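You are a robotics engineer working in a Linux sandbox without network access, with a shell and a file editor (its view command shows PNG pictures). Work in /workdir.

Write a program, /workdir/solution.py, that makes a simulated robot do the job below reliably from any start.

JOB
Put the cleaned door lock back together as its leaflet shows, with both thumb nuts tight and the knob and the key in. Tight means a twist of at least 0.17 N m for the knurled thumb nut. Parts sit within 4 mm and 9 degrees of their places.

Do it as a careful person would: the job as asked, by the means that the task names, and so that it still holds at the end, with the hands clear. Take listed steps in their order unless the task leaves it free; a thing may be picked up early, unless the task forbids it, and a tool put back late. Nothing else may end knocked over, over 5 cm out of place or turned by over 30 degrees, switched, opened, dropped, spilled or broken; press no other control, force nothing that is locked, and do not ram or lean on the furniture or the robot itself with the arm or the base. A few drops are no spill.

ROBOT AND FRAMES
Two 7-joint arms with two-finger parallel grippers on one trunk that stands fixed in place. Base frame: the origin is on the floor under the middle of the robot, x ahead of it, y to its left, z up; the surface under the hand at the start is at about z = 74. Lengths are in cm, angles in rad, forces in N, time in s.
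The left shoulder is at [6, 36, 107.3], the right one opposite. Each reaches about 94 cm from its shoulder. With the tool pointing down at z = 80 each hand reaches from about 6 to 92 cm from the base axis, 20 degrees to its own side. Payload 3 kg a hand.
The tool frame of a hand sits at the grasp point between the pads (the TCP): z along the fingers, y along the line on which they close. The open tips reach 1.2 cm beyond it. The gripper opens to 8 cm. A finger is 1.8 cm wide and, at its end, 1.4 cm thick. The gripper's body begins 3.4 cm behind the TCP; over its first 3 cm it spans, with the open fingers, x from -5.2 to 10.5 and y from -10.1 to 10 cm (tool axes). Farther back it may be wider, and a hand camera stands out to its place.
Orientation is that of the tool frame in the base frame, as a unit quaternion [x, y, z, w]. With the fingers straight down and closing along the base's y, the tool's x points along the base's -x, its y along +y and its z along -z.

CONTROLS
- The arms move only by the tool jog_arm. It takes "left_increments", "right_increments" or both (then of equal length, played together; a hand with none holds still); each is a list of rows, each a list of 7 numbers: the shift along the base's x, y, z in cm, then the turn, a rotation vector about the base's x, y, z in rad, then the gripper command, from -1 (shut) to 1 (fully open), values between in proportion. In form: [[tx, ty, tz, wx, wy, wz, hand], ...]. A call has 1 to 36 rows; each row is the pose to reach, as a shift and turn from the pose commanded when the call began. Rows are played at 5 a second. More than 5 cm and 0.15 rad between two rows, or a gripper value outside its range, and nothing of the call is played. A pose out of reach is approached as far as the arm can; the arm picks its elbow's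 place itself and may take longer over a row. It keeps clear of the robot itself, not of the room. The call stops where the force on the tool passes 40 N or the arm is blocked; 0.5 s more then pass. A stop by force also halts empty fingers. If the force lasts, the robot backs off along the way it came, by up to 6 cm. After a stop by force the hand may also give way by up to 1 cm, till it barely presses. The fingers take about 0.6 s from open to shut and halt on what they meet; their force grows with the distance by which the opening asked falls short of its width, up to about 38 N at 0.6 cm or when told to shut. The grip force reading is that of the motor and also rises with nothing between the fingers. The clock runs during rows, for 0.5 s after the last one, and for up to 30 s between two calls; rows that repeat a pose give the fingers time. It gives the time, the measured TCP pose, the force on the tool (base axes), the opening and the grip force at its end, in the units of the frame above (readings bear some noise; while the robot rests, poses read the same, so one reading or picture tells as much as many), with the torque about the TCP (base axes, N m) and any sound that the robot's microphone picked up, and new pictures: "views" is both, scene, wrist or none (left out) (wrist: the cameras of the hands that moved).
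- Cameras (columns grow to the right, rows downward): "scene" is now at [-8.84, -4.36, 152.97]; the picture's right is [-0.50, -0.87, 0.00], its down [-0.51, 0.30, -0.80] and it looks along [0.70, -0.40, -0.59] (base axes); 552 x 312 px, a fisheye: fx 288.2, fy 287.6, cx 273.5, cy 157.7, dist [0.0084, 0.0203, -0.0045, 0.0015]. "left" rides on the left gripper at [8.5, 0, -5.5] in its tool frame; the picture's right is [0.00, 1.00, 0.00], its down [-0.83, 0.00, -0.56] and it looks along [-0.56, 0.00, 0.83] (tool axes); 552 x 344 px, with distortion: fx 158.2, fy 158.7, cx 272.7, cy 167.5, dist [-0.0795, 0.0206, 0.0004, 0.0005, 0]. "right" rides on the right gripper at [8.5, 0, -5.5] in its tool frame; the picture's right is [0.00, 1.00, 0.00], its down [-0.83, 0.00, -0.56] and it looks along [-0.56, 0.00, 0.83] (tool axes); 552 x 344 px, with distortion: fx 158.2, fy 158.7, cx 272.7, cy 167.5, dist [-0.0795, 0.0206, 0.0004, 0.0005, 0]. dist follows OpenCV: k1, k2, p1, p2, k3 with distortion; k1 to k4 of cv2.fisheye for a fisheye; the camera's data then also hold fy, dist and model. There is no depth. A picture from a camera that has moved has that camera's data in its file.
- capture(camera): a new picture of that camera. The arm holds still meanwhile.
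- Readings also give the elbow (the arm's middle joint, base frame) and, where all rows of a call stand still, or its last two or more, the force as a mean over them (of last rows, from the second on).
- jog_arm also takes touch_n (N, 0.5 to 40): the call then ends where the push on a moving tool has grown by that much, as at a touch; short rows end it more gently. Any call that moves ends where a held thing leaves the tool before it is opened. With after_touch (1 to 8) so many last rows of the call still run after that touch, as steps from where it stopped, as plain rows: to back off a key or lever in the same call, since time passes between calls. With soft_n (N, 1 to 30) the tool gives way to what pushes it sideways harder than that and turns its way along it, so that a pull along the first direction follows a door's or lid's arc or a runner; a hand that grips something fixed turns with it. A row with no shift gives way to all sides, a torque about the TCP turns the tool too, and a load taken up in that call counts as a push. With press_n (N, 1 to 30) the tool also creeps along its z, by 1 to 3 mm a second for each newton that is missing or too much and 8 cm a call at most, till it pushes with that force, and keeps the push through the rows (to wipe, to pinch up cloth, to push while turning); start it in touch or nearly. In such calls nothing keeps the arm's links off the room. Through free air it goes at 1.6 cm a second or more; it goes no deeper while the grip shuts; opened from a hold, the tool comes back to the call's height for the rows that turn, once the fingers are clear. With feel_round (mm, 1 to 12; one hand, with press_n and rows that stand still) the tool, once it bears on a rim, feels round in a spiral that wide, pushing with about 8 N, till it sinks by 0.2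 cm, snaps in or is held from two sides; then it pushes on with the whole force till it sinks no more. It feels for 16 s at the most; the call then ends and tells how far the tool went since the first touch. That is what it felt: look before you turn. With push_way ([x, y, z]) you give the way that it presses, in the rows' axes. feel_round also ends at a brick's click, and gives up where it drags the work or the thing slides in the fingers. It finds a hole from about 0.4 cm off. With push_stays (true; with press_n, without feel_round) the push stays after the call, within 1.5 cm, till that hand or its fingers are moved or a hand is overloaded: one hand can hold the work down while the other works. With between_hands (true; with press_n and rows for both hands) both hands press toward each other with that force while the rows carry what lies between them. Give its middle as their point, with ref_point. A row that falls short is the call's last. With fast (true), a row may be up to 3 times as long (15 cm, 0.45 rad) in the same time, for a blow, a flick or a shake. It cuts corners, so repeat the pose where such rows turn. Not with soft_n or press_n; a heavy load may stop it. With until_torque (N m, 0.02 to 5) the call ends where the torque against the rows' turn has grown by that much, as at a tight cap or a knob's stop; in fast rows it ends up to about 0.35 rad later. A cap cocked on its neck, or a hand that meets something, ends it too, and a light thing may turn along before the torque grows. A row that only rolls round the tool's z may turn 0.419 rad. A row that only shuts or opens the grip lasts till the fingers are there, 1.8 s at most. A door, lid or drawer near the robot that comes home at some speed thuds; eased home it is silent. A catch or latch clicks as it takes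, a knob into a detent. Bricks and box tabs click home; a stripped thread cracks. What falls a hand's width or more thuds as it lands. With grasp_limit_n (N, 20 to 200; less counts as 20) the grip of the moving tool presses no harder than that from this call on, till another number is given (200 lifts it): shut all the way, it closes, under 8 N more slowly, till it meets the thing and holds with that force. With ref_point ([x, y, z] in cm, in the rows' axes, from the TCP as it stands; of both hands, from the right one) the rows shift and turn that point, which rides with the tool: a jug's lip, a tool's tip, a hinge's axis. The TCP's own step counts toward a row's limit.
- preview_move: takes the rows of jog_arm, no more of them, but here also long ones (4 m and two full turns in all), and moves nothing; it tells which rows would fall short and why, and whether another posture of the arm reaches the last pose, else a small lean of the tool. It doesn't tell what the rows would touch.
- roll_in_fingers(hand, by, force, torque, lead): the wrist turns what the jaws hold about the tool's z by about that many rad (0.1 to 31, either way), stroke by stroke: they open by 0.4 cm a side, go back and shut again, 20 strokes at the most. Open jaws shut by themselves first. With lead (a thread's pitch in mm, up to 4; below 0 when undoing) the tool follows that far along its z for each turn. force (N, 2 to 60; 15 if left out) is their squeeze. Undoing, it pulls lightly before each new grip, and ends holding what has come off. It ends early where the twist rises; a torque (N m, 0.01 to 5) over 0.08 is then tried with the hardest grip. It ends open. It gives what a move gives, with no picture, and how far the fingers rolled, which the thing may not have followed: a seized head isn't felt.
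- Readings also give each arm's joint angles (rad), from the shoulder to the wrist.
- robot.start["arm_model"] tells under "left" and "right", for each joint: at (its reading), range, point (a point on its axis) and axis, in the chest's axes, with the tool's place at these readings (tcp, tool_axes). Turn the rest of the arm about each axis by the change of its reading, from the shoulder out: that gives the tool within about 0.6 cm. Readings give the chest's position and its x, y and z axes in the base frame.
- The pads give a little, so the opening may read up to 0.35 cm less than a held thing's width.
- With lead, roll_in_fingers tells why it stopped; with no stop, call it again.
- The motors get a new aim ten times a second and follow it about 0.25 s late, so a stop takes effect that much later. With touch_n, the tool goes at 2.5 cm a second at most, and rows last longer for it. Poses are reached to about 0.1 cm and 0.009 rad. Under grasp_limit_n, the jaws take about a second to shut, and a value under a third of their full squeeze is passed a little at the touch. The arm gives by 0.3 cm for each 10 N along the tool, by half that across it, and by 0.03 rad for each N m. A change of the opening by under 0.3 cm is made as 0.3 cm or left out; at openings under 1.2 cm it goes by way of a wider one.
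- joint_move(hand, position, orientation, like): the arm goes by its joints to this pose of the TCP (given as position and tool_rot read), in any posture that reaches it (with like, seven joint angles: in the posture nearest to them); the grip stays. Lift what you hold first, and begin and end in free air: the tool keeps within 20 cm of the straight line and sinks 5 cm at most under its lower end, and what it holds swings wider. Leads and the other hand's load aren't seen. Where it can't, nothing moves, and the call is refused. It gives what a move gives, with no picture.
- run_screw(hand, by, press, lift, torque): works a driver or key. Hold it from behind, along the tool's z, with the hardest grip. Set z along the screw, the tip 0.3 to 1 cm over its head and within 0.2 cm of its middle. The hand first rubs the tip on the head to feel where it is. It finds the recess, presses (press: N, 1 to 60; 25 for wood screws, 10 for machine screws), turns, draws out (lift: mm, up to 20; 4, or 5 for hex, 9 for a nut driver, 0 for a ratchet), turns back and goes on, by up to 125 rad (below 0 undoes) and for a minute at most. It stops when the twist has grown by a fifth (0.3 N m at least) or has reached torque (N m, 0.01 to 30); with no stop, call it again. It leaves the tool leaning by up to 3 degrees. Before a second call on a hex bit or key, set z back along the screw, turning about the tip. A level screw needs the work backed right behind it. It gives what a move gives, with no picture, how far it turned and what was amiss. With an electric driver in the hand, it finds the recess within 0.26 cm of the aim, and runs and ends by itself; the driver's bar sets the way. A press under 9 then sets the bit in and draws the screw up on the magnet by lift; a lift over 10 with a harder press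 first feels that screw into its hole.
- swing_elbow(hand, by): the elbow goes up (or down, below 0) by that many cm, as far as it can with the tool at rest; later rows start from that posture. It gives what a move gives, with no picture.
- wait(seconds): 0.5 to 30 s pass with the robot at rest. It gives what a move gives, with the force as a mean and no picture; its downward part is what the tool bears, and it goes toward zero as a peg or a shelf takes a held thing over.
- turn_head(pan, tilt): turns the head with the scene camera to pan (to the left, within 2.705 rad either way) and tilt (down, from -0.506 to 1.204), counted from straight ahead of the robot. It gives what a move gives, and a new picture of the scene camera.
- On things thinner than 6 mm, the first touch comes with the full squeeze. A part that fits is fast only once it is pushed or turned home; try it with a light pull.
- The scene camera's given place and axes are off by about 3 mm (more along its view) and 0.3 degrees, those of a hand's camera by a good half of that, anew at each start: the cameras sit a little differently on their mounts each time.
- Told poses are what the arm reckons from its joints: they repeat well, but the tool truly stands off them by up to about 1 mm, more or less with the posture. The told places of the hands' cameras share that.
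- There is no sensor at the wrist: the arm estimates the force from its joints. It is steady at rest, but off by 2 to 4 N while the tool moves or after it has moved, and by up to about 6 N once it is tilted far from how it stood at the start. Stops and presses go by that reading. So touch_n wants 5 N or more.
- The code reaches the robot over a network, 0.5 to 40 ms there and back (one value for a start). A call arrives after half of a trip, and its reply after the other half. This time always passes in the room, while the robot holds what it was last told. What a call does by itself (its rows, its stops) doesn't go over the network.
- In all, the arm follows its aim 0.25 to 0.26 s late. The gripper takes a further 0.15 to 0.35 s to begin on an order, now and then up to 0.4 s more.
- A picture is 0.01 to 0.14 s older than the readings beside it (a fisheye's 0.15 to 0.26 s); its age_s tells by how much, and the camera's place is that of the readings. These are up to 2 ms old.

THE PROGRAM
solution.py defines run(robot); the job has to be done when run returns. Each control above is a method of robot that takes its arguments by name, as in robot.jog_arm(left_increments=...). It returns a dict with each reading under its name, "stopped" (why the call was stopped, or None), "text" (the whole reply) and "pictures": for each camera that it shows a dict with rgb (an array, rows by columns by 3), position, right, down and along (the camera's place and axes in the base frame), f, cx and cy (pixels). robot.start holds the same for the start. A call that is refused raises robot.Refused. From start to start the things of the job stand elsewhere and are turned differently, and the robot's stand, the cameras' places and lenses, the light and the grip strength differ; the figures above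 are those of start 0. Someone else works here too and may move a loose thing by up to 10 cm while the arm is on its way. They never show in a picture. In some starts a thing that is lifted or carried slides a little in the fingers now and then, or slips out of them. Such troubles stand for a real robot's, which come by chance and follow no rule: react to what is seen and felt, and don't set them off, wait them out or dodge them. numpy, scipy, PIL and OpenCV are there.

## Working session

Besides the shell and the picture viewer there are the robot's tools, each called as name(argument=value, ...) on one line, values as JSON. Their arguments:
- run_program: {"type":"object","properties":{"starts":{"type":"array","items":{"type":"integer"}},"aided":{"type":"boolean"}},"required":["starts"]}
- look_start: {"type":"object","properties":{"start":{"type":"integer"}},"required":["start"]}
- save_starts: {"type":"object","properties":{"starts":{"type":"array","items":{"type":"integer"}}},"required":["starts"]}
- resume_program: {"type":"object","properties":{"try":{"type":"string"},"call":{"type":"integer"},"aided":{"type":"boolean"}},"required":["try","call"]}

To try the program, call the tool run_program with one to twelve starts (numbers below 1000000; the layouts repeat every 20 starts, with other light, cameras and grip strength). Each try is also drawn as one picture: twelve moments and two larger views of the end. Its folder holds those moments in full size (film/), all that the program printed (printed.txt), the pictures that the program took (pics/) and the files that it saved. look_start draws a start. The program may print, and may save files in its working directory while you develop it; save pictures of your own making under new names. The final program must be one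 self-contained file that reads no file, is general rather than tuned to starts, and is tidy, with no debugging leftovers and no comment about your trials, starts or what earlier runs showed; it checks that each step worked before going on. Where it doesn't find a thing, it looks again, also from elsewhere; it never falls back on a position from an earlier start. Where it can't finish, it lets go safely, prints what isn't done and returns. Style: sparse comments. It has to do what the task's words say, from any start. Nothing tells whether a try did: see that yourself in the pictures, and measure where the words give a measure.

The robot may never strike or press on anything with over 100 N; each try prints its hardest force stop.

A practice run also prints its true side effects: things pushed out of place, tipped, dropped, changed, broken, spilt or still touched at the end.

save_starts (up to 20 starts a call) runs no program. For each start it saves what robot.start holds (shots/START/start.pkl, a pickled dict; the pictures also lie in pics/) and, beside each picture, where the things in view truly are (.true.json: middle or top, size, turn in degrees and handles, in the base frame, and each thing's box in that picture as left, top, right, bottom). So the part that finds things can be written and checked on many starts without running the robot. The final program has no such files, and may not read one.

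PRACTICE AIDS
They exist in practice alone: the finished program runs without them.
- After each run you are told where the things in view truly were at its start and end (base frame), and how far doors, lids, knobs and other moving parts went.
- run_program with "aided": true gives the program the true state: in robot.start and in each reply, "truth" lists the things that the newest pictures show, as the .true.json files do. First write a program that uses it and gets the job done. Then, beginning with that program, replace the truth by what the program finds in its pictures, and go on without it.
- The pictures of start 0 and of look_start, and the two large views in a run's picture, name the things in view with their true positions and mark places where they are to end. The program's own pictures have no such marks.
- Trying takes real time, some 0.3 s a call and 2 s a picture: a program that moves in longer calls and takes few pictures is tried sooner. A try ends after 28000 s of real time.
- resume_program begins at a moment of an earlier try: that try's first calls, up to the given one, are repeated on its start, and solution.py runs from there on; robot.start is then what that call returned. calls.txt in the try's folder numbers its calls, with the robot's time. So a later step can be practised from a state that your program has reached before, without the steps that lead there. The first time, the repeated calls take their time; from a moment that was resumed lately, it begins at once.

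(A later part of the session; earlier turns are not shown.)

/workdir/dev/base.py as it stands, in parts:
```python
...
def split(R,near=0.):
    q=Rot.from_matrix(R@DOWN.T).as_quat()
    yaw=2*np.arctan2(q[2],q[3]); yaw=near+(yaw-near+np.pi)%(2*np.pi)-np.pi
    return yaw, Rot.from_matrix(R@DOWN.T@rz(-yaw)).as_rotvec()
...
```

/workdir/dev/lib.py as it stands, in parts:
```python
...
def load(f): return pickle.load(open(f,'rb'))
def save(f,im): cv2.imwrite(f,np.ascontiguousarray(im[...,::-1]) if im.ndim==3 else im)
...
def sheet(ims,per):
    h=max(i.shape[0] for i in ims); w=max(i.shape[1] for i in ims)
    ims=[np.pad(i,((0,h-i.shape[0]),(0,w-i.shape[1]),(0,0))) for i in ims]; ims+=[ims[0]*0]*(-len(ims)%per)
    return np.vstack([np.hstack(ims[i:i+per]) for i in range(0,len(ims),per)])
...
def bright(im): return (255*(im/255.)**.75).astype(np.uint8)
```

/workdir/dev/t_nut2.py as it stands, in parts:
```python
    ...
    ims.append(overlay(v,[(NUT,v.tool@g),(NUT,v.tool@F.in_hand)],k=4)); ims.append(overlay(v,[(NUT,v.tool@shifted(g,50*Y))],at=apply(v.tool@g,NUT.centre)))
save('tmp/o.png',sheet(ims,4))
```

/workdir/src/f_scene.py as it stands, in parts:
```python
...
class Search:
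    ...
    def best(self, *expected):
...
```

run_program(starts=[166,176,163,170,168,171,177,165,174,160])

```text
start 166: the program ran to its end; ended at 1289 s after 550 calls; force stops 1, the hardest at 40 N; side effects: none; picture: runs/029_start166/film.png
truly, at the start (base frame, cm): brass latch bolt middle [43.5, 10.9, 75.7], turned -90.0 degrees; brass follower middle [62.8, -13.8, 75.0], turned 107.0 degrees; blued dead bolt middle [38.4, 11.2, 75.7], turned -88.0 degrees; brass lever middle [42.0, -21.5, 76.1], turned -90.0 degrees; copper lever middle [36.0, -21.5, 76.1], turned -90.0 degrees; black lock cover middle [54.5, 11.5, 76.6], turned -90.0 degrees; brass door knob middle [30.2, -29.8, 78.1], turned 4.0 degrees; old door key middle [51.2, -29.1, 78.3], turned -90.0 degrees; knurled thumb nut middle [57.8, -12.8, 75.5], turned -169.0 degrees; knurled thumb nut middle [29.6, -24.3, 75.5], turned 172.0 degrees; folded grey t-shirt middle [55.6, -46.3, 77.1], turned -89.0 degrees; folded grey t-shirt middle [55.4, -47.1, 75.0], turned -91.0 degrees; black lock case middle [48.0, -6.5, 76.4], turned -90.0 degrees; teal t-shirt middle [59.3, 36.3, 77.9], its own corners (two of the hem, then the upper outer ends) [[62.0, 32.1, 74.5], [58.3, 36.1, 74.5], [62.1, 47.7, 74.5], [62.9, 39.3, 74.5]], the middle of its top edge [61.4, 39.5, 80.2], 16% lying open; pale plywood board middle [45.0, -6.5, 75.9], turned -90.0 degrees; white wash basket middle [58.5, 37.5, 77.7], turned -90.0 degrees
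truly, at the end (base frame, cm): brass latch bolt middle [50.1, -4.3, 76.1], turned -87.0 degrees; brass follower middle [50.2, -9.0, 76.1], turned -121.0 degrees; blued dead bolt middle [46.1, -3.4, 76.1], turned -88.0 degrees; brass lever middle [46.2, -5.7, 75.9], turned -88.0 degrees; copper lever middle [46.2, -5.7, 76.3], turned -88.0 degrees; black lock cover middle [47.8, -6.9, 77.7], turned -88.0 degrees; brass door knob middle [50.2, -9.0, 78.9], turned -122.0 degrees; old door key middle [44.0, -5.7, 78.7], turned -88.0 degrees; knurled thumb nut middle [45.6, -12.4, 77.9], turned 58.0 degrees; knurled thumb nut middle [48.3, -1.9, 77.9], turned 1.0 degrees; scrap tray middle [34.9, -43.3, 75.1], turned -90.0 degrees; folded grey t-shirt middle [55.6, -46.3, 77.1], turned -89.0 degrees; folded grey t-shirt middle [55.4, -47.1, 75.0], turned -91.0 degrees
the second nut isn't where it was
the right arm was stopped on its way: stopped in row 2 (right hand): the held thing left the tool
The lock is together.

start 176: the program ran to its end; ended at 1519 s after 653 calls; force stops 0; side effects: none; picture: runs/029_start176/film.png
truly, at the start (base frame, cm): brass latch bolt middle [39.9, 12.5, 75.7], turned 95.0 degrees; brass follower middle [27.7, 6.1, 75.2], turned -97.0 degrees; blued dead bolt middle [31.8, -2.5, 75.7], turned 11.0 degrees; brass lever middle [42.0, -21.5, 76.1], turned -90.0 degrees; copper lever middle [36.0, -21.5, 76.1], turned -90.0 degrees; black lock cover middle [54.5, 11.5, 76.6], turned -90.0 degrees; brass door knob middle [58.7, -24.6, 78.1], turned 82.0 degrees; old door key middle [51.3, -29.1, 78.3], turned -90.0 degrees; knurled thumb nut middle [29.4, -26.5, 75.5], turned 72.0 degrees; knurled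 thumb nut middle [27.5, -11.0, 74.9], turned -48.0 degrees; folded grey t-shirt middle [55.6, -46.3, 77.1], turned -89.0 degrees; folded grey t-shirt middle [55.4, -47.1, 75.0], turned -91.0 degrees; black lock case middle [48.0, -6.5, 76.4], turned -90.0 degrees; pale plywood board middle [45.0, -6.5, 75.9], turned -90.0 degrees; scrap tray middle [34.9, -43.3, 75.1], turned -90.0 degrees; door lock leaflet middle [76.8, -0.7, 87.3], turned -85.0 degrees
truly, at the end (base frame, cm): brass latch bolt middle [50.3, -3.9, 76.1], turned -90.0 degrees; brass follower middle [50.4, -8.7, 76.1], turned -90.0 degrees; blued dead bolt middle [46.4, -2.8, 76.1], turned -90.0 degrees; brass lever middle [46.4, -5.1, 75.9], turned -90.0 degrees; copper lever middle [46.4, -5.1, 76.3], turned -90.0 degrees; black lock cover middle [48.0, -6.4, 77.7], turned -90.0 degrees; brass door knob middle [50.4, -8.7, 78.9], turned -179.0 degrees; old door key middle [44.2, -5.0, 78.7], turned -90.0 degrees; knurled thumb nut middle [45.6, -11.8, 77.9], turned 159.0 degrees; knurled thumb nut middle [48.7, -1.4, 77.9], turned -119.0 degrees; scrap tray middle [34.9, -43.3, 75.1], turned -90.0 degrees; folded grey t-shirt middle [55.6, -46.3, 77.1], turned -89.0 degrees; folded grey t-shirt middle [55.4, -47.1, 75.0], turned -91.0 degrees
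the latch isn't where it was
the right arm was stopped on its way: stopped in row 6 (right hand): the held thing left the tool
the spring isn't where it was
the right arm was stopped on its way: stopped in row 7 (right hand): the held thing left the tool
The lock is together.

start 163: the program ran to its end; ended at 2279 s after 1018 calls; force stops 10, the hardest at 51 N; side effects: none; picture: runs/029_start163/film.png
truly, at the start (base frame, cm): brass latch bolt middle [38.4, 11.5, 75.7], turned 65.0 degrees; brass follower middle [42.9, -30.1, 75.7], turned -10.0 degrees; coil spring middle [54.7, -23.1, 75.5], turned 170.0 degrees; blued dead bolt middle [26.2, 5.2, 75.7], turned 135.0 degrees; brass lever middle [37.0, -21.5, 76.1], turned -90.0 degrees; copper lever middle [31.0, -21.5, 76.1], turned -90.0 degrees; black lock cover middle [49.5, 11.5, 76.6], turned -90.0 degrees; brass door knob middle [55.3, -10.2, 78.1], turned 53.0 degrees; old door key middle [46.3, -29.1, 78.3], turned -90.0 degrees; knurled thumb nut middle [25.4, -3.4, 75.5], turned 28.0 degrees; knurled thumb nut middle [37.4, -28.2, 75.5], turned -116.0 degrees; folded grey t-shirt middle [50.6, -46.3, 77.1], turned -89.0 degrees; folded grey t-shirt middle [50.4, -47.1, 75.0], turned -91.0 degrees; scrap tray middle [29.9, -43.3, 75.1], turned -90.0 degrees; black lock case middle [43.0, -6.5, 76.4], turned -90.0 degrees; pale plywood board middle [40.0, -6.5, 75.9], turned -90.0 degrees
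truly, at the end (base frame, cm): brass latch bolt middle [45.6, -4.8, 76.1], turned -92.0 degrees; brass follower middle [45.5, -9.5, 76.1], turned -93.0 degrees; coil spring middle [45.4, -12.7, 75.9], turned -92.0 degrees; blued dead bolt middle [41.7, -3.5, 76.1], turned -92.0 degrees; brass lever middle [41.6, -5.9, 75.9], turned -91.0 degrees; copper lever middle [41.7, -5.9, 76.3], turned -95.0 degrees; black lock cover middle [43.2, -7.2, 77.7], turned -92.0 degrees; brass door knob middle [45.5, -9.5, 78.9], turned -94.0 degrees; old door key middle [39.5, -5.7, 78.7], turned -90.0 degrees; knurled thumb nut middle [40.6, -12.6, 77.9], turned 18.0 degrees; knurled thumb nut middle [44.0, -2.3, 77.9], turned -98.0 degrees; folded grey t-shirt middle [50.6, -46.3, 77.1], turned -89.0 degrees; folded grey t-shirt middle [50.4, -47.1, 75.0], turned -91.0 degrees; scrap tray middle [29.9, -43.3, 75.1], turned -90.0 degrees
the dead bolt doesn't go in
The lock is together.

start 170: the program ran to its end; ended at 1363 s after 589 calls; force stops 1, the hardest at 40 N; side effects: none; picture: runs/029_start170/film.png
truly, at the start (base frame, cm): brass latch bolt middle [38.5, 10.9, 75.7], turned -90.0 degrees; brass follower middle [33.6, 1.9, 75.7], turned 1.0 degrees; coil spring middle [53.4, -19.8, 75.5], turned -176.0 degrees; blued dead bolt middle [26.0, 5.0, 75.7], turned -60.0 degrees; brass lever middle [37.0, -21.5, 76.1], turned -90.0 degrees; copper lever middle [31.0, -21.5, 76.1], turned -90.0 degrees; black lock cover middle [49.5, 11.5, 76.6], turned -90.0 degrees; brass door knob middle [31.4, -5.7, 78.1], turned -118.0 degrees; old door key middle [46.2, -29.1, 78.3], turned -90.0 degrees; knurled thumb nut middle [51.0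, -15.6, 75.5], turned -72.0 degrees; knurled thumb nut middle [23.6, -5.1, 75.5], turned -33.0 degrees; folded grey t-shirt middle [50.6, -46.3, 77.1], turned -89.0 degrees; folded grey t-shirt middle [50.4, -47.1, 75.0], turned -91.0 degrees; scrap tray middle [29.9, -43.3, 75.1], turned -90.0 degrees; black lock case middle [43.0, -6.5, 76.4], turned -90.0 degrees; pale plywood board middle [40.0, -6.5, 75.9], turned -90.0 degrees
truly, at the end (base frame, cm): brass latch bolt middle [45.5, -4.0, 76.1], turned -91.0 degrees; brass follower middle [45.4, -8.6, 76.1], turned 83.0 degrees; coil spring middle [45.4, -12.0, 75.9], turned -90.0 degrees; blued dead bolt middle [41.5, -2.7, 76.1], turned -91.0 degrees; brass lever middle [41.5, -5.1, 75.9], turned -91.0 degrees; copper lever middle [41.5, -5.1, 76.3], turned -91.0 degrees; black lock cover middle [43.0, -6.4, 77.7], turned -91.0 degrees; brass door knob middle [45.4, -8.6, 78.9], turned -7.0 degrees; old door key middle [39.3, -5.0, 78.7], turned -91.0 degrees; knurled thumb nut middle [40.6, -11.8, 77.9], turned -93.0 degrees; knurled thumb nut middle [43.9, -1.4, 77.9], turned -44.0 degrees; folded grey t-shirt middle [50.6, -46.3, 77.1], turned -89.0 degrees; folded grey t-shirt middle [50.4, -47.1, 75.0], turned -91.0 degrees; scrap tray middle [29.9, -43.3, 75.1], turned -90.0 degrees
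the right arm was stopped on its way: stopped in row 3 (right hand): the held thing left the tool
the follower has slid in the fingers
the right arm was stopped on its way: stopped in row 24 (right hand): the held thing left the tool
the first nut has slid in the fingers
The lock is together.

start 168: the program ran to its end; ended at 1239 s after 515 calls; force stops 0; side effects: none; picture: runs/029_start168/film.png
truly, at the start (base frame, cm): brass latch bolt middle [43.1, 14.2, 75.7], turned -110.0 degrees; brass follower middle [34.3, -31.8, 75.7], turned 70.0 degrees; coil spring middle [38.1, -2.9, 75.5], turned 138.0 degrees; blued dead bolt middle [33.0, 18.3, 75.7], turned 53.0 degrees; brass lever middle [42.0, -21.5, 76.1], turned -90.0 degrees; copper lever middle [36.0, -21.5, 76.1], turned -90.0 degrees; black lock cover middle [54.5, 11.5, 76.6], turned -90.0 degrees; brass door knob middle [64.6, -8.9, 75.5], turned -88.0 degrees; old door key middle [51.2, -29.1, 78.3], turned -90.0 degrees; knurled thumb nut middle [29.3, -9.8, 75.5], turned -131.0 degrees; knurled thumb nut middle [58.0, -4.6, 75.5], turned 71.0 degrees; folded grey t-shirt middle [55.6, -46.3, 77.1], turned -89.0 degrees; folded grey t-shirt middle [55.4, -47.1, 75.0], turned -91.0 degrees; teal t-shirt middle [59.3, 36.3, 77.9], its own corners (two of the hem, then the upper outer ends) [[62.0, 32.1, 74.5], [58.3, 36.1, 74.5], [62.1, 47.8, 74.5], [62.9, 39.3, 74.5]], the middle of its top edge [61.4, 39.5, 80.2], 16% lying open; door lock leaflet middle [78.5, -0.1, 87.3], turned -87.0 degrees; white wash basket middle [58.5, 37.5, 77.7], turned -90.0 degrees
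truly, at the end (base frame, cm): brass latch bolt middle [50.5, -3.7, 76.1], turned -89.0 degrees; coil spring middle [50.6, -11.7, 75.9], turned 90.0 degrees; blued dead bolt middle [46.5, -2.6, 76.1], turned -89.0 degrees; brass lever middle [46.5, -4.9, 75.9], turned -90.0 degrees; copper lever middle [46.5, -4.9, 76.3], turned -90.0 degrees; black lock cover middle [48.1, -6.2, 77.7], turned -90.0 degrees; brass door knob middle [50.5, -8.4, 78.9], turned 0.0 degrees; old door key middle [44.4, -4.8, 78.7], turned -89.0 degrees; knurled thumb nut middle [45.8, -11.6, 77.9], turned -54.0 degrees; knurled thumb nut middle [48.8, -1.2, 77.9], turned 125.0 degrees; scrap tray middle [34.9, -43.3, 75.1], turned -90.0 degrees; folded grey t-shirt middle [55.6, -46.3, 77.1], turned -89.0 degrees; folded grey t-shirt middle [55.4, -47.1, 75.0], turned -91.0 degrees
The lock is together.

start 171: the program ran to its end; ended at 2085 s after 900 calls; force stops 0; side effects: none; picture: runs/029_start171/film.png
truly, at the start (base frame, cm): brass latch bolt middle [42.7, 8.9, 75.7], turned 124.0 degrees; brass follower middle [54.8, -19.5, 75.7], turned 4.0 degrees; coil spring middle [56.0, -11.6, 75.5], turned 72.0 degrees; blued dead bolt middle [32.4, 9.4, 75.7], turned -84.0 degrees; brass lever middle [42.0, -21.5, 76.1], turned -90.0 degrees; copper lever middle [36.0, -21.5, 76.1], turned -90.0 degrees; black lock cover middle [54.5, 11.5, 76.6], turned -90.0 degrees; brass door knob middle [27.8, -12.1, 77.2], turned -85.0 degrees; old door key middle [51.2, -29.1, 78.3], turned -90.0 degrees; knurled thumb nut middle [30.5, -6.3, 75.5], turned 123.0 degrees; knurled thumb nut middle [62.2, -19.4, 75.1], turned 101.0 degrees; folded grey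 t-shirt middle [55.6, -46.3, 77.1], turned -89.0 degrees; black lock case middle [48.0, -6.5, 76.4], turned -90.0 degrees; pale plywood board middle [45.0, -6.5, 75.9], turned -90.0 degrees; folded grey t-shirt middle [55.4, -47.1, 75.0], turned -91.0 degrees; scrap tray middle [34.9, -43.3, 75.1], turned -90.0 degrees
truly, at the end (base frame, cm): brass latch bolt middle [50.1, -3.8, 76.1], turned -90.0 degrees; brass follower middle [50.1, -8.5, 76.1], turned -88.0 degrees; blued dead bolt middle [46.0, -2.6, 76.1], turned -90.0 degrees; brass lever middle [46.1, -5.0, 75.9], turned -92.0 degrees; copper lever middle [46.1, -5.0, 76.3], turned -93.0 degrees; black lock cover middle [47.6, -6.3, 77.7], turned -90.0 degrees; brass door knob middle [50.1, -8.5, 78.9], turned 92.0 degrees; old door key middle [43.9, -4.9, 78.7], turned -91.0 degrees; knurled thumb nut middle [48.3, -1.3, 77.9], turned 62.0 degrees; knurled thumb nut middle [45.2, -11.7, 77.9], turned -1.0 degrees; scrap tray middle [34.9, -43.3, 75.1], turned -90.0 degrees; folded grey t-shirt middle [55.6, -46.3, 77.1], turned -89.0 degrees; folded grey t-shirt middle [55.4, -47.1, 75.0], turned -91.0 degrees
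the second nut is not to be found
the second nut is not to be found
The lock is together.

start 177: the program ran to its end; ended at 1202 s after 512 calls; force stops 0; side effects: none; picture: runs/029_start177/film.png
truly, at the start (base frame, cm): brass latch bolt middle [36.3, 12.4, 75.7], turned -149.0 degrees; coil spring middle [59.3, -14.1, 75.5], turned 71.0 degrees; blued dead bolt middle [34.2, -1.0, 75.7], turned 12.0 degrees; brass lever middle [42.0, -21.5, 76.1], turned -90.0 degrees; copper lever middle [36.0, -21.5, 76.1], turned -90.0 degrees; black lock cover middle [54.5, 11.5, 76.6], turned -90.0 degrees; brass door knob middle [57.0, -24.7, 78.1], turned 116.0 degrees; old door key middle [51.2, -29.1, 78.3], turned -90.0 degrees; knurled thumb nut middle [35.4, -14.3, 75.5], turned -18.0 degrees; knurled thumb nut middle [27.3, 4.4, 75.2], turned 88.0 degrees; folded grey t-shirt middle [55.6, -46.3, 77.1], turned -89.0 degrees; folded grey t-shirt middle [55.4, -47.1, 75.0], turned -91.0 degrees; door lock leaflet middle [78.5, -9.3, 87.3], turned -85.0 degrees; scrap tray middle [34.9, -43.3, 75.1], turned -90.0 degrees; black lock case middle [48.0, -6.5, 76.4], turned -90.0 degrees; teal t-shirt middle [59.3, 36.3, 77.9], its own corners (two of the hem, then the upper outer ends) [[62.0, 32.1, 74.5], [58.3, 36.1, 74.5], [62.1, 47.7, 74.5], [62.9, 39.3, 74.5]], the middle of its top edge [61.4, 39.5, 80.2], 16% lying open
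truly, at the end (base frame, cm): brass latch bolt middle [50.6, -4.6, 76.1], turned -90.0 degrees; coil spring middle [50.6, -12.6, 75.9], turned -90.0 degrees; blued dead bolt middle [46.5, -3.4, 76.1], turned -90.0 degrees; brass lever middle [46.6, -5.8, 75.9], turned -90.0 degrees; copper lever middle [46.6, -5.8, 76.3], turned -90.0 degrees; black lock cover middle [48.2, -7.1, 77.7], turned -90.0 degrees; brass door knob middle [50.5, -9.3, 78.9], turned -178.0 degrees; old door key middle [44.4, -5.7, 78.7], turned -90.0 degrees; knurled thumb nut middle [48.8, -2.1, 77.9], turned -113.0 degrees; knurled thumb nut middle [45.8, -12.5, 77.9], turned 168.0 degrees; scrap tray middle [34.9, -43.3, 75.1], turned -90.0 degrees; folded grey t-shirt middle [55.6, -46.3, 77.1], turned -89.0 degrees; folded grey t-shirt middle [55.4, -47.1, 75.0], turned -91.0 degrees
The lock is together.

start 165: the program ran to its end; ended at 2004 s after 953 calls; force stops 0; side effects: none; picture: runs/029_start165/film.png
truly, at the start (base frame, cm): brass latch bolt middle [39.6, 18.1, 75.7], turned 92.0 degrees; brass follower middle [35.1, -34.7, 74.8], turned -161.0 degrees; coil spring middle [40.2, -3.8, 75.5], turned -175.0 degrees; blued dead bolt middle [32.7, 4.0, 75.7], turned 131.0 degrees; brass lever middle [42.0, -21.5, 76.1], turned -90.0 degrees; copper lever middle [36.0, -21.5, 76.1], turned -90.0 degrees; black lock cover middle [54.5, 11.5, 76.6], turned -90.0 degrees; brass door knob middle [58.7, -15.2, 78.1], turned -177.0 degrees; old door key middle [51.3, -29.1, 78.3], turned -90.0 degrees; knurled thumb nut middle [58.0, -27.3, 75.5], turned 103.0 degrees; knurled thumb nut middle [55.6, -31.7, 75.5], turned -148.0 degrees;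 folded grey t-shirt middle [55.6, -46.3, 77.1], turned -89.0 degrees; teal t-shirt middle [59.3, 36.3, 77.9], its own corners (two of the hem, then the upper outer ends) [[62.0, 32.1, 74.5], [58.3, 36.1, 74.5], [62.1, 47.8, 74.5], [62.9, 39.3, 74.5]], the middle of its top edge [61.4, 39.5, 80.2], 16% lying open; folded grey t-shirt middle [55.4, -47.1, 75.0], turned -91.0 degrees; white wash basket middle [58.5, 37.5, 77.7], turned -90.0 degrees; door lock leaflet middle [73.9, -6.3, 87.3], turned -91.0 degrees
truly, at the end (base frame, cm): brass latch bolt middle [50.3, -4.3, 76.1], turned -91.0 degrees; brass follower middle [50.3, -9.0, 76.1], turned 89.0 degrees; coil spring middle [50.2, -12.3, 75.9], turned -91.0 degrees; blued dead bolt middle [46.3, -3.0, 76.1], turned -91.0 degrees; brass lever middle [46.3, -5.4, 75.9], turned -91.0 degrees; copper lever middle [46.3, -5.4, 76.3], turned -91.0 degrees; black lock cover middle [47.9, -6.8, 77.7], turned -91.0 degrees; brass door knob middle [50.3, -9.0, 78.9], turned -91.0 degrees; old door key middle [44.1, -5.3, 78.7], turned -88.0 degrees; knurled thumb nut middle [45.4, -12.1, 77.9], turned 155.0 degrees; knurled thumb nut middle [48.6, -1.8, 77.9], turned 0.0 degrees; scrap tray middle [35.0, -43.6, 75.1], turned -90.0 degrees; folded grey t-shirt middle [55.6, -46.3, 77.1], turned -89.0 degrees; folded grey t-shirt middle [55.4, -47.1, 75.0], turned -91.0 degrees
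the dead bolt doesn't go in
the right arm was stopped on its way: stopped in row 14 (right hand): the held thing left the tool
the right arm was stopped on its way: stopped in row 3 (right hand): the held thing left the tool
the second nut has slid in the fingers
The lock is together.

start 174: the program ran to its end; ended at 1681 s after 752 calls; force stops 0; side effects: none; picture: runs/029_start174/film.png
truly, at the start (base frame, cm): brass latch bolt middle [43.5, 10.9, 75.7], turned -90.0 degrees; brass follower middle [42.6, -31.1, 75.7], turned 15.0 degrees; coil spring middle [56.3, -17.1, 75.5], turned 92.0 degrees; blued dead bolt middle [33.2, 14.6, 75.7], turned -116.0 degrees; brass lever middle [42.0, -21.5, 76.1], turned -90.0 degrees; copper lever middle [36.0, -21.5, 76.1], turned -90.0 degrees; black lock cover middle [54.5, 11.5, 76.6], turned -90.0 degrees; brass door knob middle [38.5, -2.2, 78.1], turned -146.0 degrees; old door key middle [51.3, -29.1, 78.3], turned -90.0 degrees; knurled thumb nut middle [27.8, -17.2, 75.0], turned -23.0 degrees; knurled thumb nut middle [39.5, -14.7, 75.5], turned 37.0 degrees; folded grey t-shirt middle [55.6, -46.3, 77.1], turned -89.0 degrees; folded grey t-shirt middle [55.4, -47.1, 75.0], turned -91.0 degrees; scrap tray middle [34.9, -43.3, 75.1], turned -90.0 degrees; teal t-shirt middle [59.3, 36.3, 77.9], its own corners (two of the hem, then the upper outer ends) [[62.0, 32.1, 74.5], [58.3, 36.1, 74.5], [62.1, 47.8, 74.5], [62.9, 39.3, 74.5]], the middle of its top edge [61.4, 39.5, 80.2], 16% lying open; door lock leaflet middle [77.7, 2.2, 87.3], turned -91.0 degrees
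truly, at the end (base frame, cm): brass latch bolt middle [50.2, -4.4, 76.1], turned -90.0 degrees; brass follower middle [50.3, -9.2, 76.1], turned -93.0 degrees; coil spring middle [50.2, -12.4, 75.9], turned 90.0 degrees; blued dead bolt middle [46.3, -3.4, 76.1], turned -90.0 degrees; brass lever middle [46.3, -5.6, 75.9], turned -91.0 degrees; copper lever middle [46.3, -5.6, 76.3], turned -90.0 degrees; black lock cover middle [47.9, -6.9, 77.7], turned -90.0 degrees; brass door knob middle [50.3, -9.2, 78.9], turned 177.0 degrees; old door key middle [44.1, -5.5, 78.7], turned -89.0 degrees; knurled thumb nut middle [45.5, -12.3, 77.9], turned -128.0 degrees; knurled thumb nut middle [48.6, -1.9, 77.9], turned 175.0 degrees; scrap tray middle [34.9, -43.3, 75.1], turned -90.0 degrees; folded grey t-shirt middle [55.6, -46.3, 77.1], turned -89.0 degrees; folded grey t-shirt middle [55.4, -47.1, 75.0], turned -91.0 degrees
the brass lever isn't where it was
the brass lever has slid in the fingers
The lock is together.

start 160: the program ran to its end; ended at 1206 s after 517 calls; force stops 0; side effects: none; picture: runs/029_start160/film.png
truly, at the start (base frame, cm): brass latch bolt middle [43.1, 19.2, 75.7], turned 78.0 degrees; brass follower middle [31.1, -26.5, 75.7], turned 13.0 degrees; coil spring middle [35.5, -16.0, 75.5], turned -153.0 degrees; blued dead bolt middle [31.6, 11.7, 75.7], turned -140.0 degrees; brass lever middle [42.0, -21.5, 76.1], turned -90.0 degrees; copper lever middle [36.0, -21.5, 76.1], turned -90.0 degrees; black lock cover middle [54.5, 11.5, 76.6], turned -90.0 degrees; brass door knob middle [57.6, -25.6, 78.1], turned -141.0 degrees; old door key middle [51.3, -29.1, 78.3], turned -90.0 degrees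; knurled thumb nut middle [39.7, -7.3, 75.5], turned -69.0 degrees; knurled thumb nut middle [36.3, -31.7, 75.5], turned -105.0 degrees; folded grey t-shirt middle [55.6, -46.3, 77.1], turned -89.0 degrees; black lock case middle [48.0, -6.5, 76.4], turned -90.0 degrees; pale plywood board middle [45.0, -6.5, 75.9], turned -90.0 degrees; folded grey t-shirt middle [55.4, -47.1, 75.0], turned -91.0 degrees; scrap tray middle [34.9, -43.3, 75.1], turned -90.0 degrees
truly, at the end (base frame, cm): brass latch bolt middle [50.6, -3.6, 76.1], turned -93.0 degrees; brass follower middle [50.3, -8.2, 76.1], turned -92.0 degrees; coil spring middle [50.1, -11.5, 75.9], turned -93.0 degrees; blued dead bolt middle [46.6, -2.3, 76.1], turned -93.0 degrees; brass lever middle [46.5, -4.6, 75.9], turned -94.0 degrees; copper lever middle [46.6, -4.6, 76.3], turned -95.0 degrees; black lock cover middle [48.0, -5.9, 77.7], turned -93.0 degrees; brass door knob middle [50.3, -8.2, 78.9], turned -1.0 degrees; old door key middle [44.3, -4.3, 78.7], turned -94.0 degrees; knurled thumb nut middle [45.4, -11.2, 77.9], turned -9.0 degrees; knurled thumb nut middle [49.0, -1.0, 77.9], turned 175.0 degrees; scrap tray middle [34.9, -43.3, 75.1], turned -90.0 degrees; folded grey t-shirt middle [55.6, -46.3, 77.1], turned -89.0 degrees; folded grey t-shirt middle [55.4, -47.1, 75.0], turned -91.0 degrees
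The lock is together.
```

```bash
cd /workdir && cp -r src src_029 && cp solution.py tmp/solution_029.py
for s in 166 176 163 170 168 171 177 165 174 160; do echo $s $(ls runs/029_start$s/pics/*.png | wc -l) $(ls runs/029_start$s/film | tr '\n' ' ' | cut -c1-200); done; tail -30 runs/029_start166/calls.txt | tr '\n' ';'
```

```text
166 157 00_0s.png 01_42s.png 02_70s.png 03_139s.png 04_196s.png 05_251s.png 06_355s.png 07_451s.png 08_673s.png 09_1027s.png 10_1141s.png 11_1289s.png
176 186 00_0s.png 01_44s.png 02_84s.png 03_159s.png 04_225s.png 05_326s.png 06_524s.png 07_727s.png 08_965s.png 09_1142s.png 10_1352s.png 11_1519s.png
163 250 00_0s.png 01_58s.png 02_132s.png 03_205s.png 04_336s.png 05_465s.png 06_724s.png 07_992s.png 08_1289s.png 09_1589s.png 10_1879s.png 11_2279s.png
170 160 00_0s.png 01_43s.png 02_84s.png 03_148s.png 04_209s.png 05_288s.png 06_408s.png 07_562s.png 08_775s.png 09_967s.png 10_1170s.png 11_1363s.png
168 141 00_0s.png 01_42s.png 02_71s.png 03_140s.png 04_178s.png 05_251s.png 06_312s.png 07_433s.png 08_544s.png 09_897s.png 10_1066s.png 11_1239s.png
171 307 00_0s.png 01_44s.png 02_123s.png 03_185s.png 04_262s.png 05_407s.png 06_572s.png 07_1046s.png 08_1271s.png 09_1486s.png 10_1879s.png 11_2085s.png
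177 140 00_0s.png 01_42s.png 02_71s.png 03_148s.png 04_188s.png 05_267s.png 06_332s.png 07_465s.png 08_577s.png 09_888s.png 10_1070s.png 11_1202s.png
165 231 00_0s.png 01_60s.png 02_122s.png 03_198s.png 04_312s.png 05_434s.png 06_677s.png 07_885s.png 08_1091s.png 09_1402s.png 10_1639s.png 11_2004s.png
174 208 00_0s.png 01_42s.png 02_83s.png 03_171s.png 04_246s.png 05_353s.png 06_587s.png 07_805s.png 08_1070s.png 09_1257s.png 10_1505s.png 11_1681s.png
160 142 00_0s.png 01_31s.png 02_72s.png 03_128s.png 04_185s.png 05_240s.png 06_338s.png 07_424s.png 08_591s.png 09_802s.png 10_1139s.png 11_1206s.png
521 1232.2 s jog_arm;522 1232.3 s capture;523 1234.0 s jog_arm;524 1234.1 s capture;525 1235.5 s jog_arm;526 1236.4 s jog_arm;527 1237.4 s jog_arm;528 1238.3 s jog_arm;529 1240.5 s jog_arm;530 1258.4 s jog_arm;531 1260.2 s jog_arm;532 1261.3 s jog_arm;533 1262.5 s jog_arm;534 1263.8 s jog_arm;535 1266.3 s jog_arm;536 1268.7 s jog_arm;537 1270.5 s jog_arm;538 1271.3 s jog_arm;539 1273.9 s jog_arm;540 1274.8 s jog_arm;541 1274.9 s capture;542 1276.8 s jog_arm;543 1277.8 s jog_arm;544 1277.8 s capture;545 1278.7 s jog_arm;546 1281.0 s jog_arm;547 1282.0 s jog_arm;548 1282.0 s capture;549 1285.7 s jog_arm;550 1289.1 s joint_move;
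```

View /workdir/runs/029_start166/film.png

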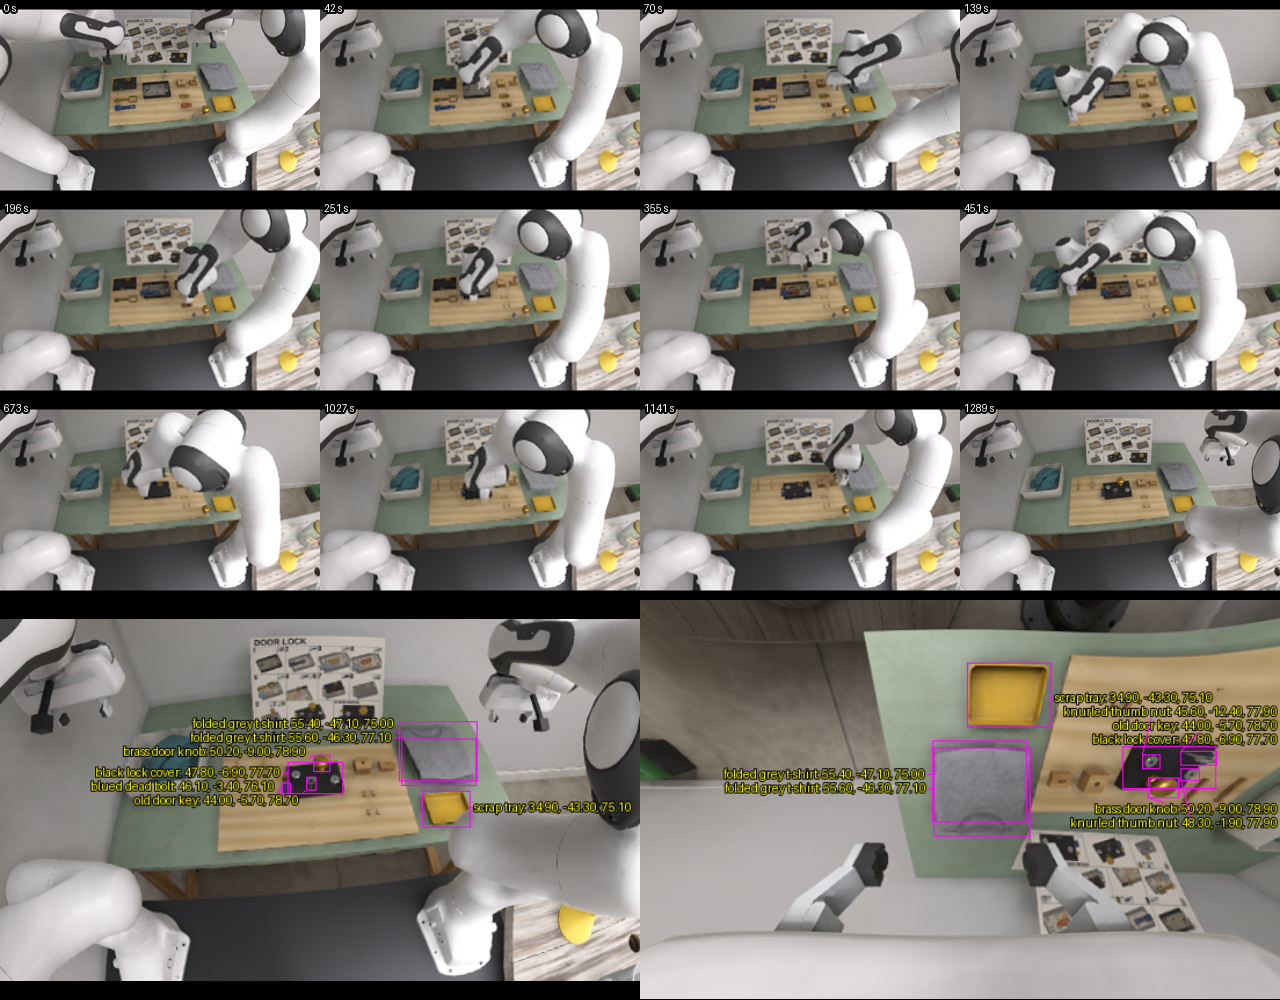

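```bash
cd /workdir && for s in 166 163 171 160; do ls -l --time-style=+%H:%M runs/029_start$s/calls.txt runs/029_start$s/solution.py runs/029_start$s/film.png | awk '{printf "%s ",$6}'; echo; done; sed -n '505,540p' runs/029_start166/calls.txt | tr '\n' ';' ; echo; cat runs/029_start166/pics/$(ls runs/029_start166/pics | grep json | tail -1) | head -c 600; echo; for f in runs/02[4-8]*/log.txt; do n=$(grep -n "grip knob" $f | tail -1 | cut -d: -f1); [ -n "$n" ] && echo "$(echo $f | cut -c6-18) $(tail -n +$n $f | grep -E "work_in|feel_in" | sed -E 's/.*(work_in|feel_in) (True|False) \[[^]]*\](\([^)]*\)).*/\1:\2\3/' | tr '\n' ' ') $(tail -n +$n $f | grep "verify.* kno" | tail -1 | sed -E 's/.*yaw (-?[0-9]+) tilt.*case te \[[^]]*\] (-?[0-9]+).*/knob \1 case \2/' | cut -c1-40)"; done
```

```text
00:00 00:00 21:06 
00:00 00:00 21:05 
00:00 00:00 21:05 
00:00 00:00 21:05 
505 1181.8 s jog_arm;506 1183.1 s joint_move;507 1185.1 s jog_arm;508 1185.2 s capture;509 1189.2 s jog_arm;510 1189.2 s capture;511 1215.4 s jog_arm;512 1216.3 s jog_arm;513 1216.3 s capture;514 1217.4 s jog_arm;515 1219.9 s jog_arm;516 1221.4 s jog_arm;517 1223.4 s jog_arm;518 1223.5 s capture;519 1227.4 s jog_arm;520 1231.3 s jog_arm;521 1232.2 s jog_arm;522 1232.3 s capture;523 1234.0 s jog_arm;524 1234.1 s capture;525 1235.5 s jog_arm;526 1236.4 s jog_arm;527 1237.4 s jog_arm;528 1238.3 s jog_arm;529 1240.5 s jog_arm;530 1258.4 s jog_arm;531 1260.2 s jog_arm;532 1261.3 s jog_arm;533 1262.5 s jog_arm;534 1263.8 s jog_arm;535 1266.3 s jog_arm;536 1268.7 s jog_arm;537 1270.5 s jog_arm;538 1271.3 s jog_arm;539 1273.9 s jog_arm;540 1274.8 s jog_arm;
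{"position": [51.62, -0.94, 89.36], "right": [-0.0007, -1.0, -0.0032], "down": [-0.8283, -0.0012, 0.5602], "along": [-0.5602, 0.0031, -0.8283], "f": 158.2, "cx": 272.7, "cy": 167.5, "fy": 158.7, "dist": [-0.0795, 0.0206, 0.0004, 0.0005, 0], "model": "radial", "age_s": 0.043}
024_start63/l feel_in:True(0 0 0) feel_in:False(0 0 0) feel_in:False(0 0 0) feel_in:False(0 0 0) feel_in:True(-1 0 -1)  
024_start64/l  knob -91 case -1
024_start65/l  knob 86 case 0
024_start66/l  knob 174 case 0
024_start67/l feel_in:True(0 0 0)  knob -91 case 1
024_start73/l  knob 91 case 0
024_start74/l  knob -6 case -2
024_start79/l  knob 1 case 0
025_start80/l  knob -3 case -3
025_start81/l  knob 176 case -3
025_start82/l feel_in:True(0 0 0)  
025_start88/l feel_in:True(-1 0 0) feel_in:False(1 -1 2) feel_in:False(0 0 0) feel_in:False(0 0 0) feel_in:False(0 0 0) feel_in:False(0 0 0)  knob 95 case -1
025_start89/l  knob -91 case 0
025_start90/l feel_in:True(0 0 0)  knob 80 case -3
025_start91/l  knob -178 case -1
025_start92/l  knob 85 case 1
025_start95/l  knob 83 case -1
026_start100/ feel_in:True(0 0 0)  knob 178 case 2
026_start102/  knob 92 case 1
026_start105/  knob -174 case 1
026_start108/  knob 90 case 0
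026_start109/  
026_start83/l feel_in:True(0 0 0)  knob 9 case 1
026_start96/l  knob 79 case 1
026_start97/l feel_in:True(0 1 0)  knob 4 case 4
026_start98/l  
028_start131/ work_in:False(0 0 0) feel_in:True(-1 0 0)  knob 178 case 1
028_start133/  knob -4 case 1
028_start137/ work_in:False(0 0 0) feel_in:True(0 0 0)  knob 4 case 0
028_start138/  knob 177 case -1
028_start139/  knob 178 case -2
028_start141/  knob 9 case 2
028_start145/  knob -93 case -3
028_start148/  knob 81 case -4
```

```bash
cd /workdir && cat > dev/t_open.py <<'E'
# the last picture of the open lock in each try of a run (from pics/)
from lib import *
import json,sys
out=[]
for d in sorted(glob.glob(f'runs/{sys.argv[1]}_*')):
    s=int(d.split('start')[1]); c=np.array([43 if s%20 in (3,10) else 48,-6.5,76.]); best=None
    for f in sorted(glob.glob(d+'/pics/*right.json')):
        j=json.load(open(f)); p=np.array(j['position']); R=np.c_[j['right'],j['down'],j['along']]
        if np.linalg.norm((p-c)[:2])>15 or not 88<p[2]<92: continue
        im=cv2.imread(f[:-4]+'png'); g=np.stack(np.meshgrid(np.linspace(5.5,-5.5,330),np.linspace(9,-8,510),[0],indexing='ij'),-1)[:,:,0]+c
        l=(g-p)@R; x,y=l[...,0]/l[...,2],l[...,1]/l[...,2]; q=x*x+y*y; k=1+q*(j['dist'][0]+q*j['dist'][1])
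        u,v=np.float32(j['cx']+j['f']*x*k),np.float32(j['cy']+j['fy']*y*k); w=cv2.remap(im,u,v,cv2.INTER_CUBIC)
        a=w[60:140,120:380].astype(float); dark=w[200:290,400:470].mean()<110
        brass=np.mean((a[...,1]-a[...,0]>45)&(a[...,2]>a[...,1])&(a[...,0]<.45*a[...,2]))
        if brass>.12 and dark and v[60:140,400:480].max()<260 and v[60:140,400:480].min()>0: best=(f,w)
        if best and int(f.split('/')[-1][:3])-int(best[0].split('/')[-1][:3])>25: break
    w=best[1].copy(); cv2.putText(w,f"{s} {best[0].split('/')[-1][:3]}",(5,20),0,.7,(255,255,255),2); out.append(bright(w)[...,::-1])
save('tmp/o.png',sheet(out,3))
E
python dev/t_open.py 029
```

```text
(no output)
```

View /workdir/tmp/o.png

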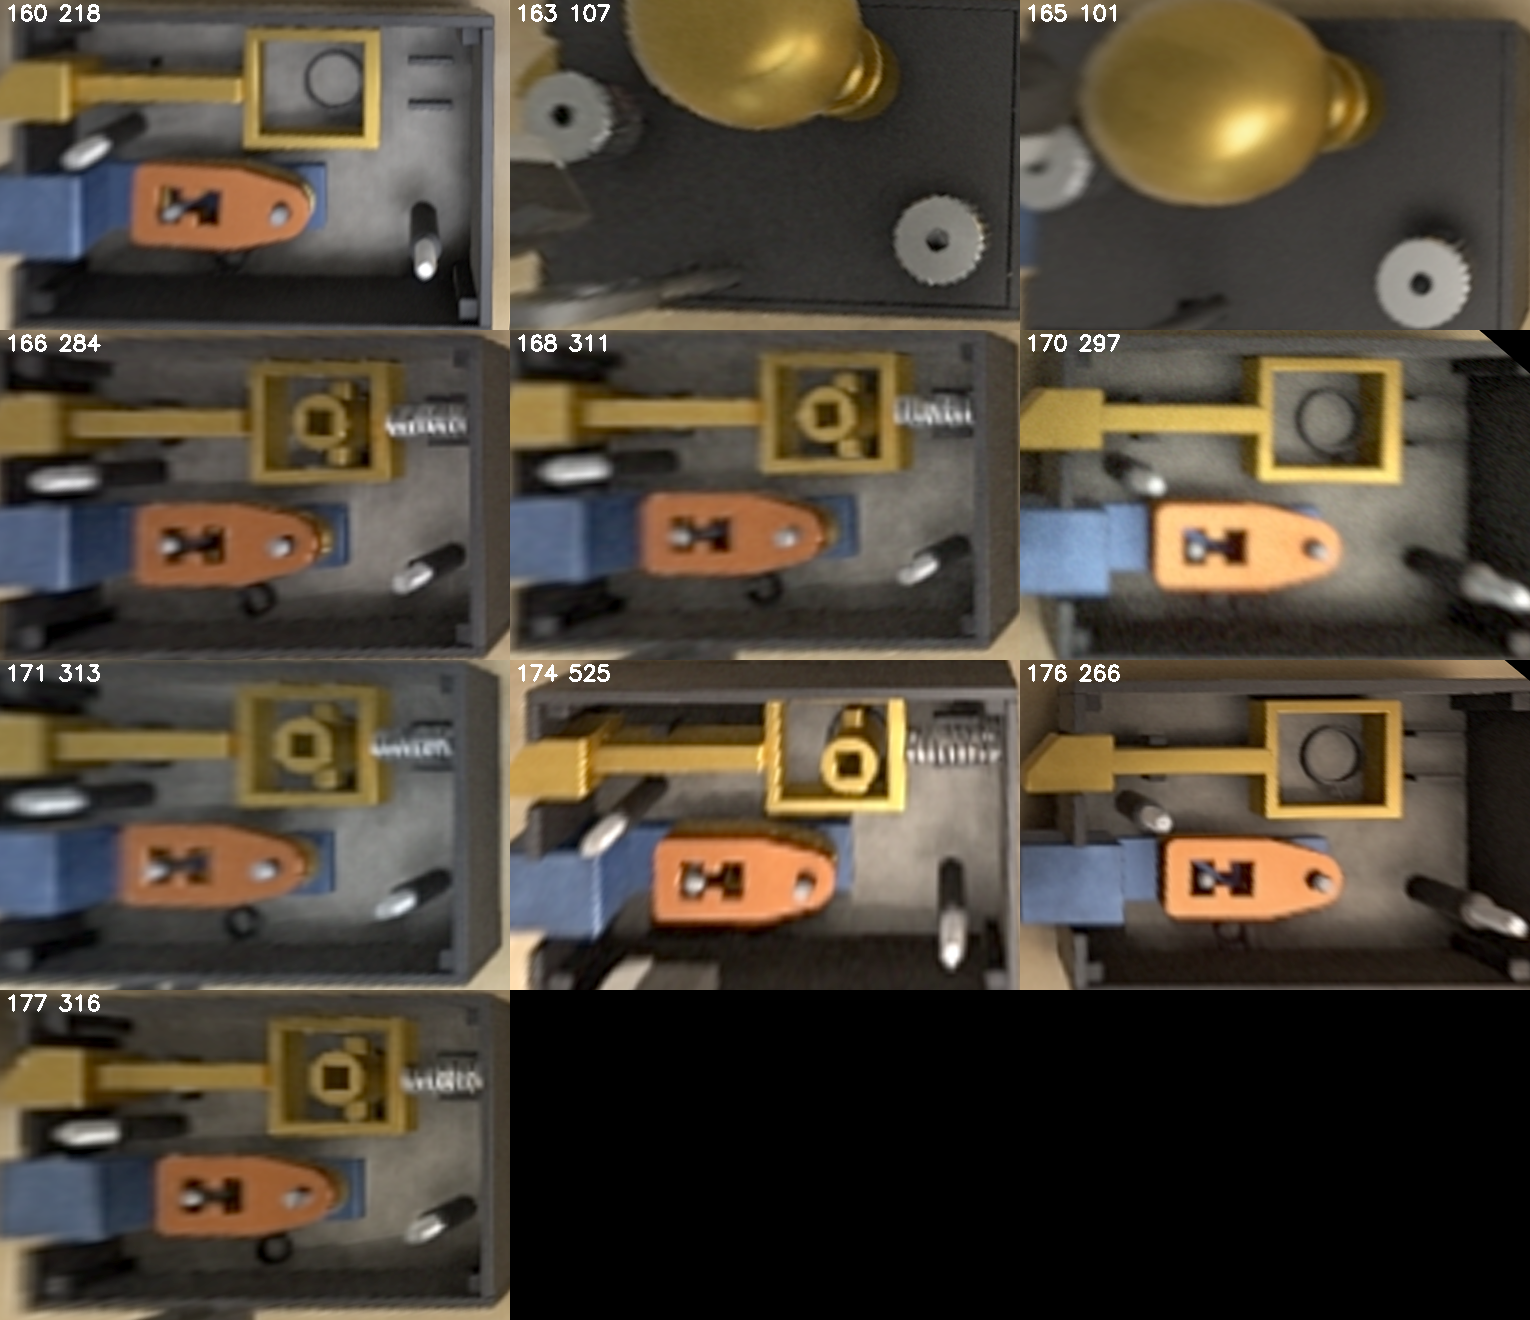

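```bash
cd /workdir && for s in 166 163 160 171; do ls -l --time-style=+%H:%M runs/029_start$s/pics/*.png | awk '{print $6}' | uniq -c | tr '\n' ';' | cut -c1-300; echo; done; for s in 131 136; do ls -l --time-style=+%H:%M runs/028_start$s/{solution.py,log.txt,calls.txt} | awk '{printf "%s %s; ",$6,$7}'; tail -1 runs/028_start$s/log.txt; done; ls -ld --time-style=+%H:%M runs/029* | awk '{printf "%s ",$6}'; uptime; free -m; ls runs/029_start176/pics | grep png | sed -n '95,130p' | tr '\n' ' '
```

```text
    157 00:00;

    250 00:00;

    142 00:00;

    307 00:00;

00:00 runs/028_start131/calls.txt; 20:19 runs/028_start131/log.txt; 19:27 runs/028_start131/solution.py; [825 1715s] END real 3118 cpu 243 {'jog_arm': 1554, 'joint_move': 21, 'capture': 115, 'roll_in_fingers': 960}
00:00 runs/028_start136/calls.txt; 20:03 runs/028_start136/log.txt; 19:28 runs/028_start136/solution.py; [816 1566s] END real 2104 cpu 431 {'jog_arm': 1288, 'joint_move': 24, 'capture': 124}
21:50 22:34 22:14 21:57 21:51 21:56 22:17 22:07 21:59 21:51  00:24:26 up 1 day,  6:38,  0 users,  load average: 0.06, 0.02, 0.00
               total        used        free      shared  buff/cache   available
Mem:            3984         372        3454          13         399        3612
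Swap:              0           0           0
336_right.png 341_right.png 344_right.png 349_right.png 354_right.png 359_right.png 370_right.png 372_right.png 374_right.png 377_right.png 383_right.png 387_right.png 389_right.png 399_right.png 401_right.png 403_right.png 406_right.png 408_right.png 410_right.png 413_right.png 418_right.png 421_right.png 423_right.png 435_right.png 437_right.png 439_right.png 441_right.png 445_right.png 447_right.png 451_right.png 456_right.png 465_right.png 467_right.png 469_right.png 472_right.png 477_right.png 
```

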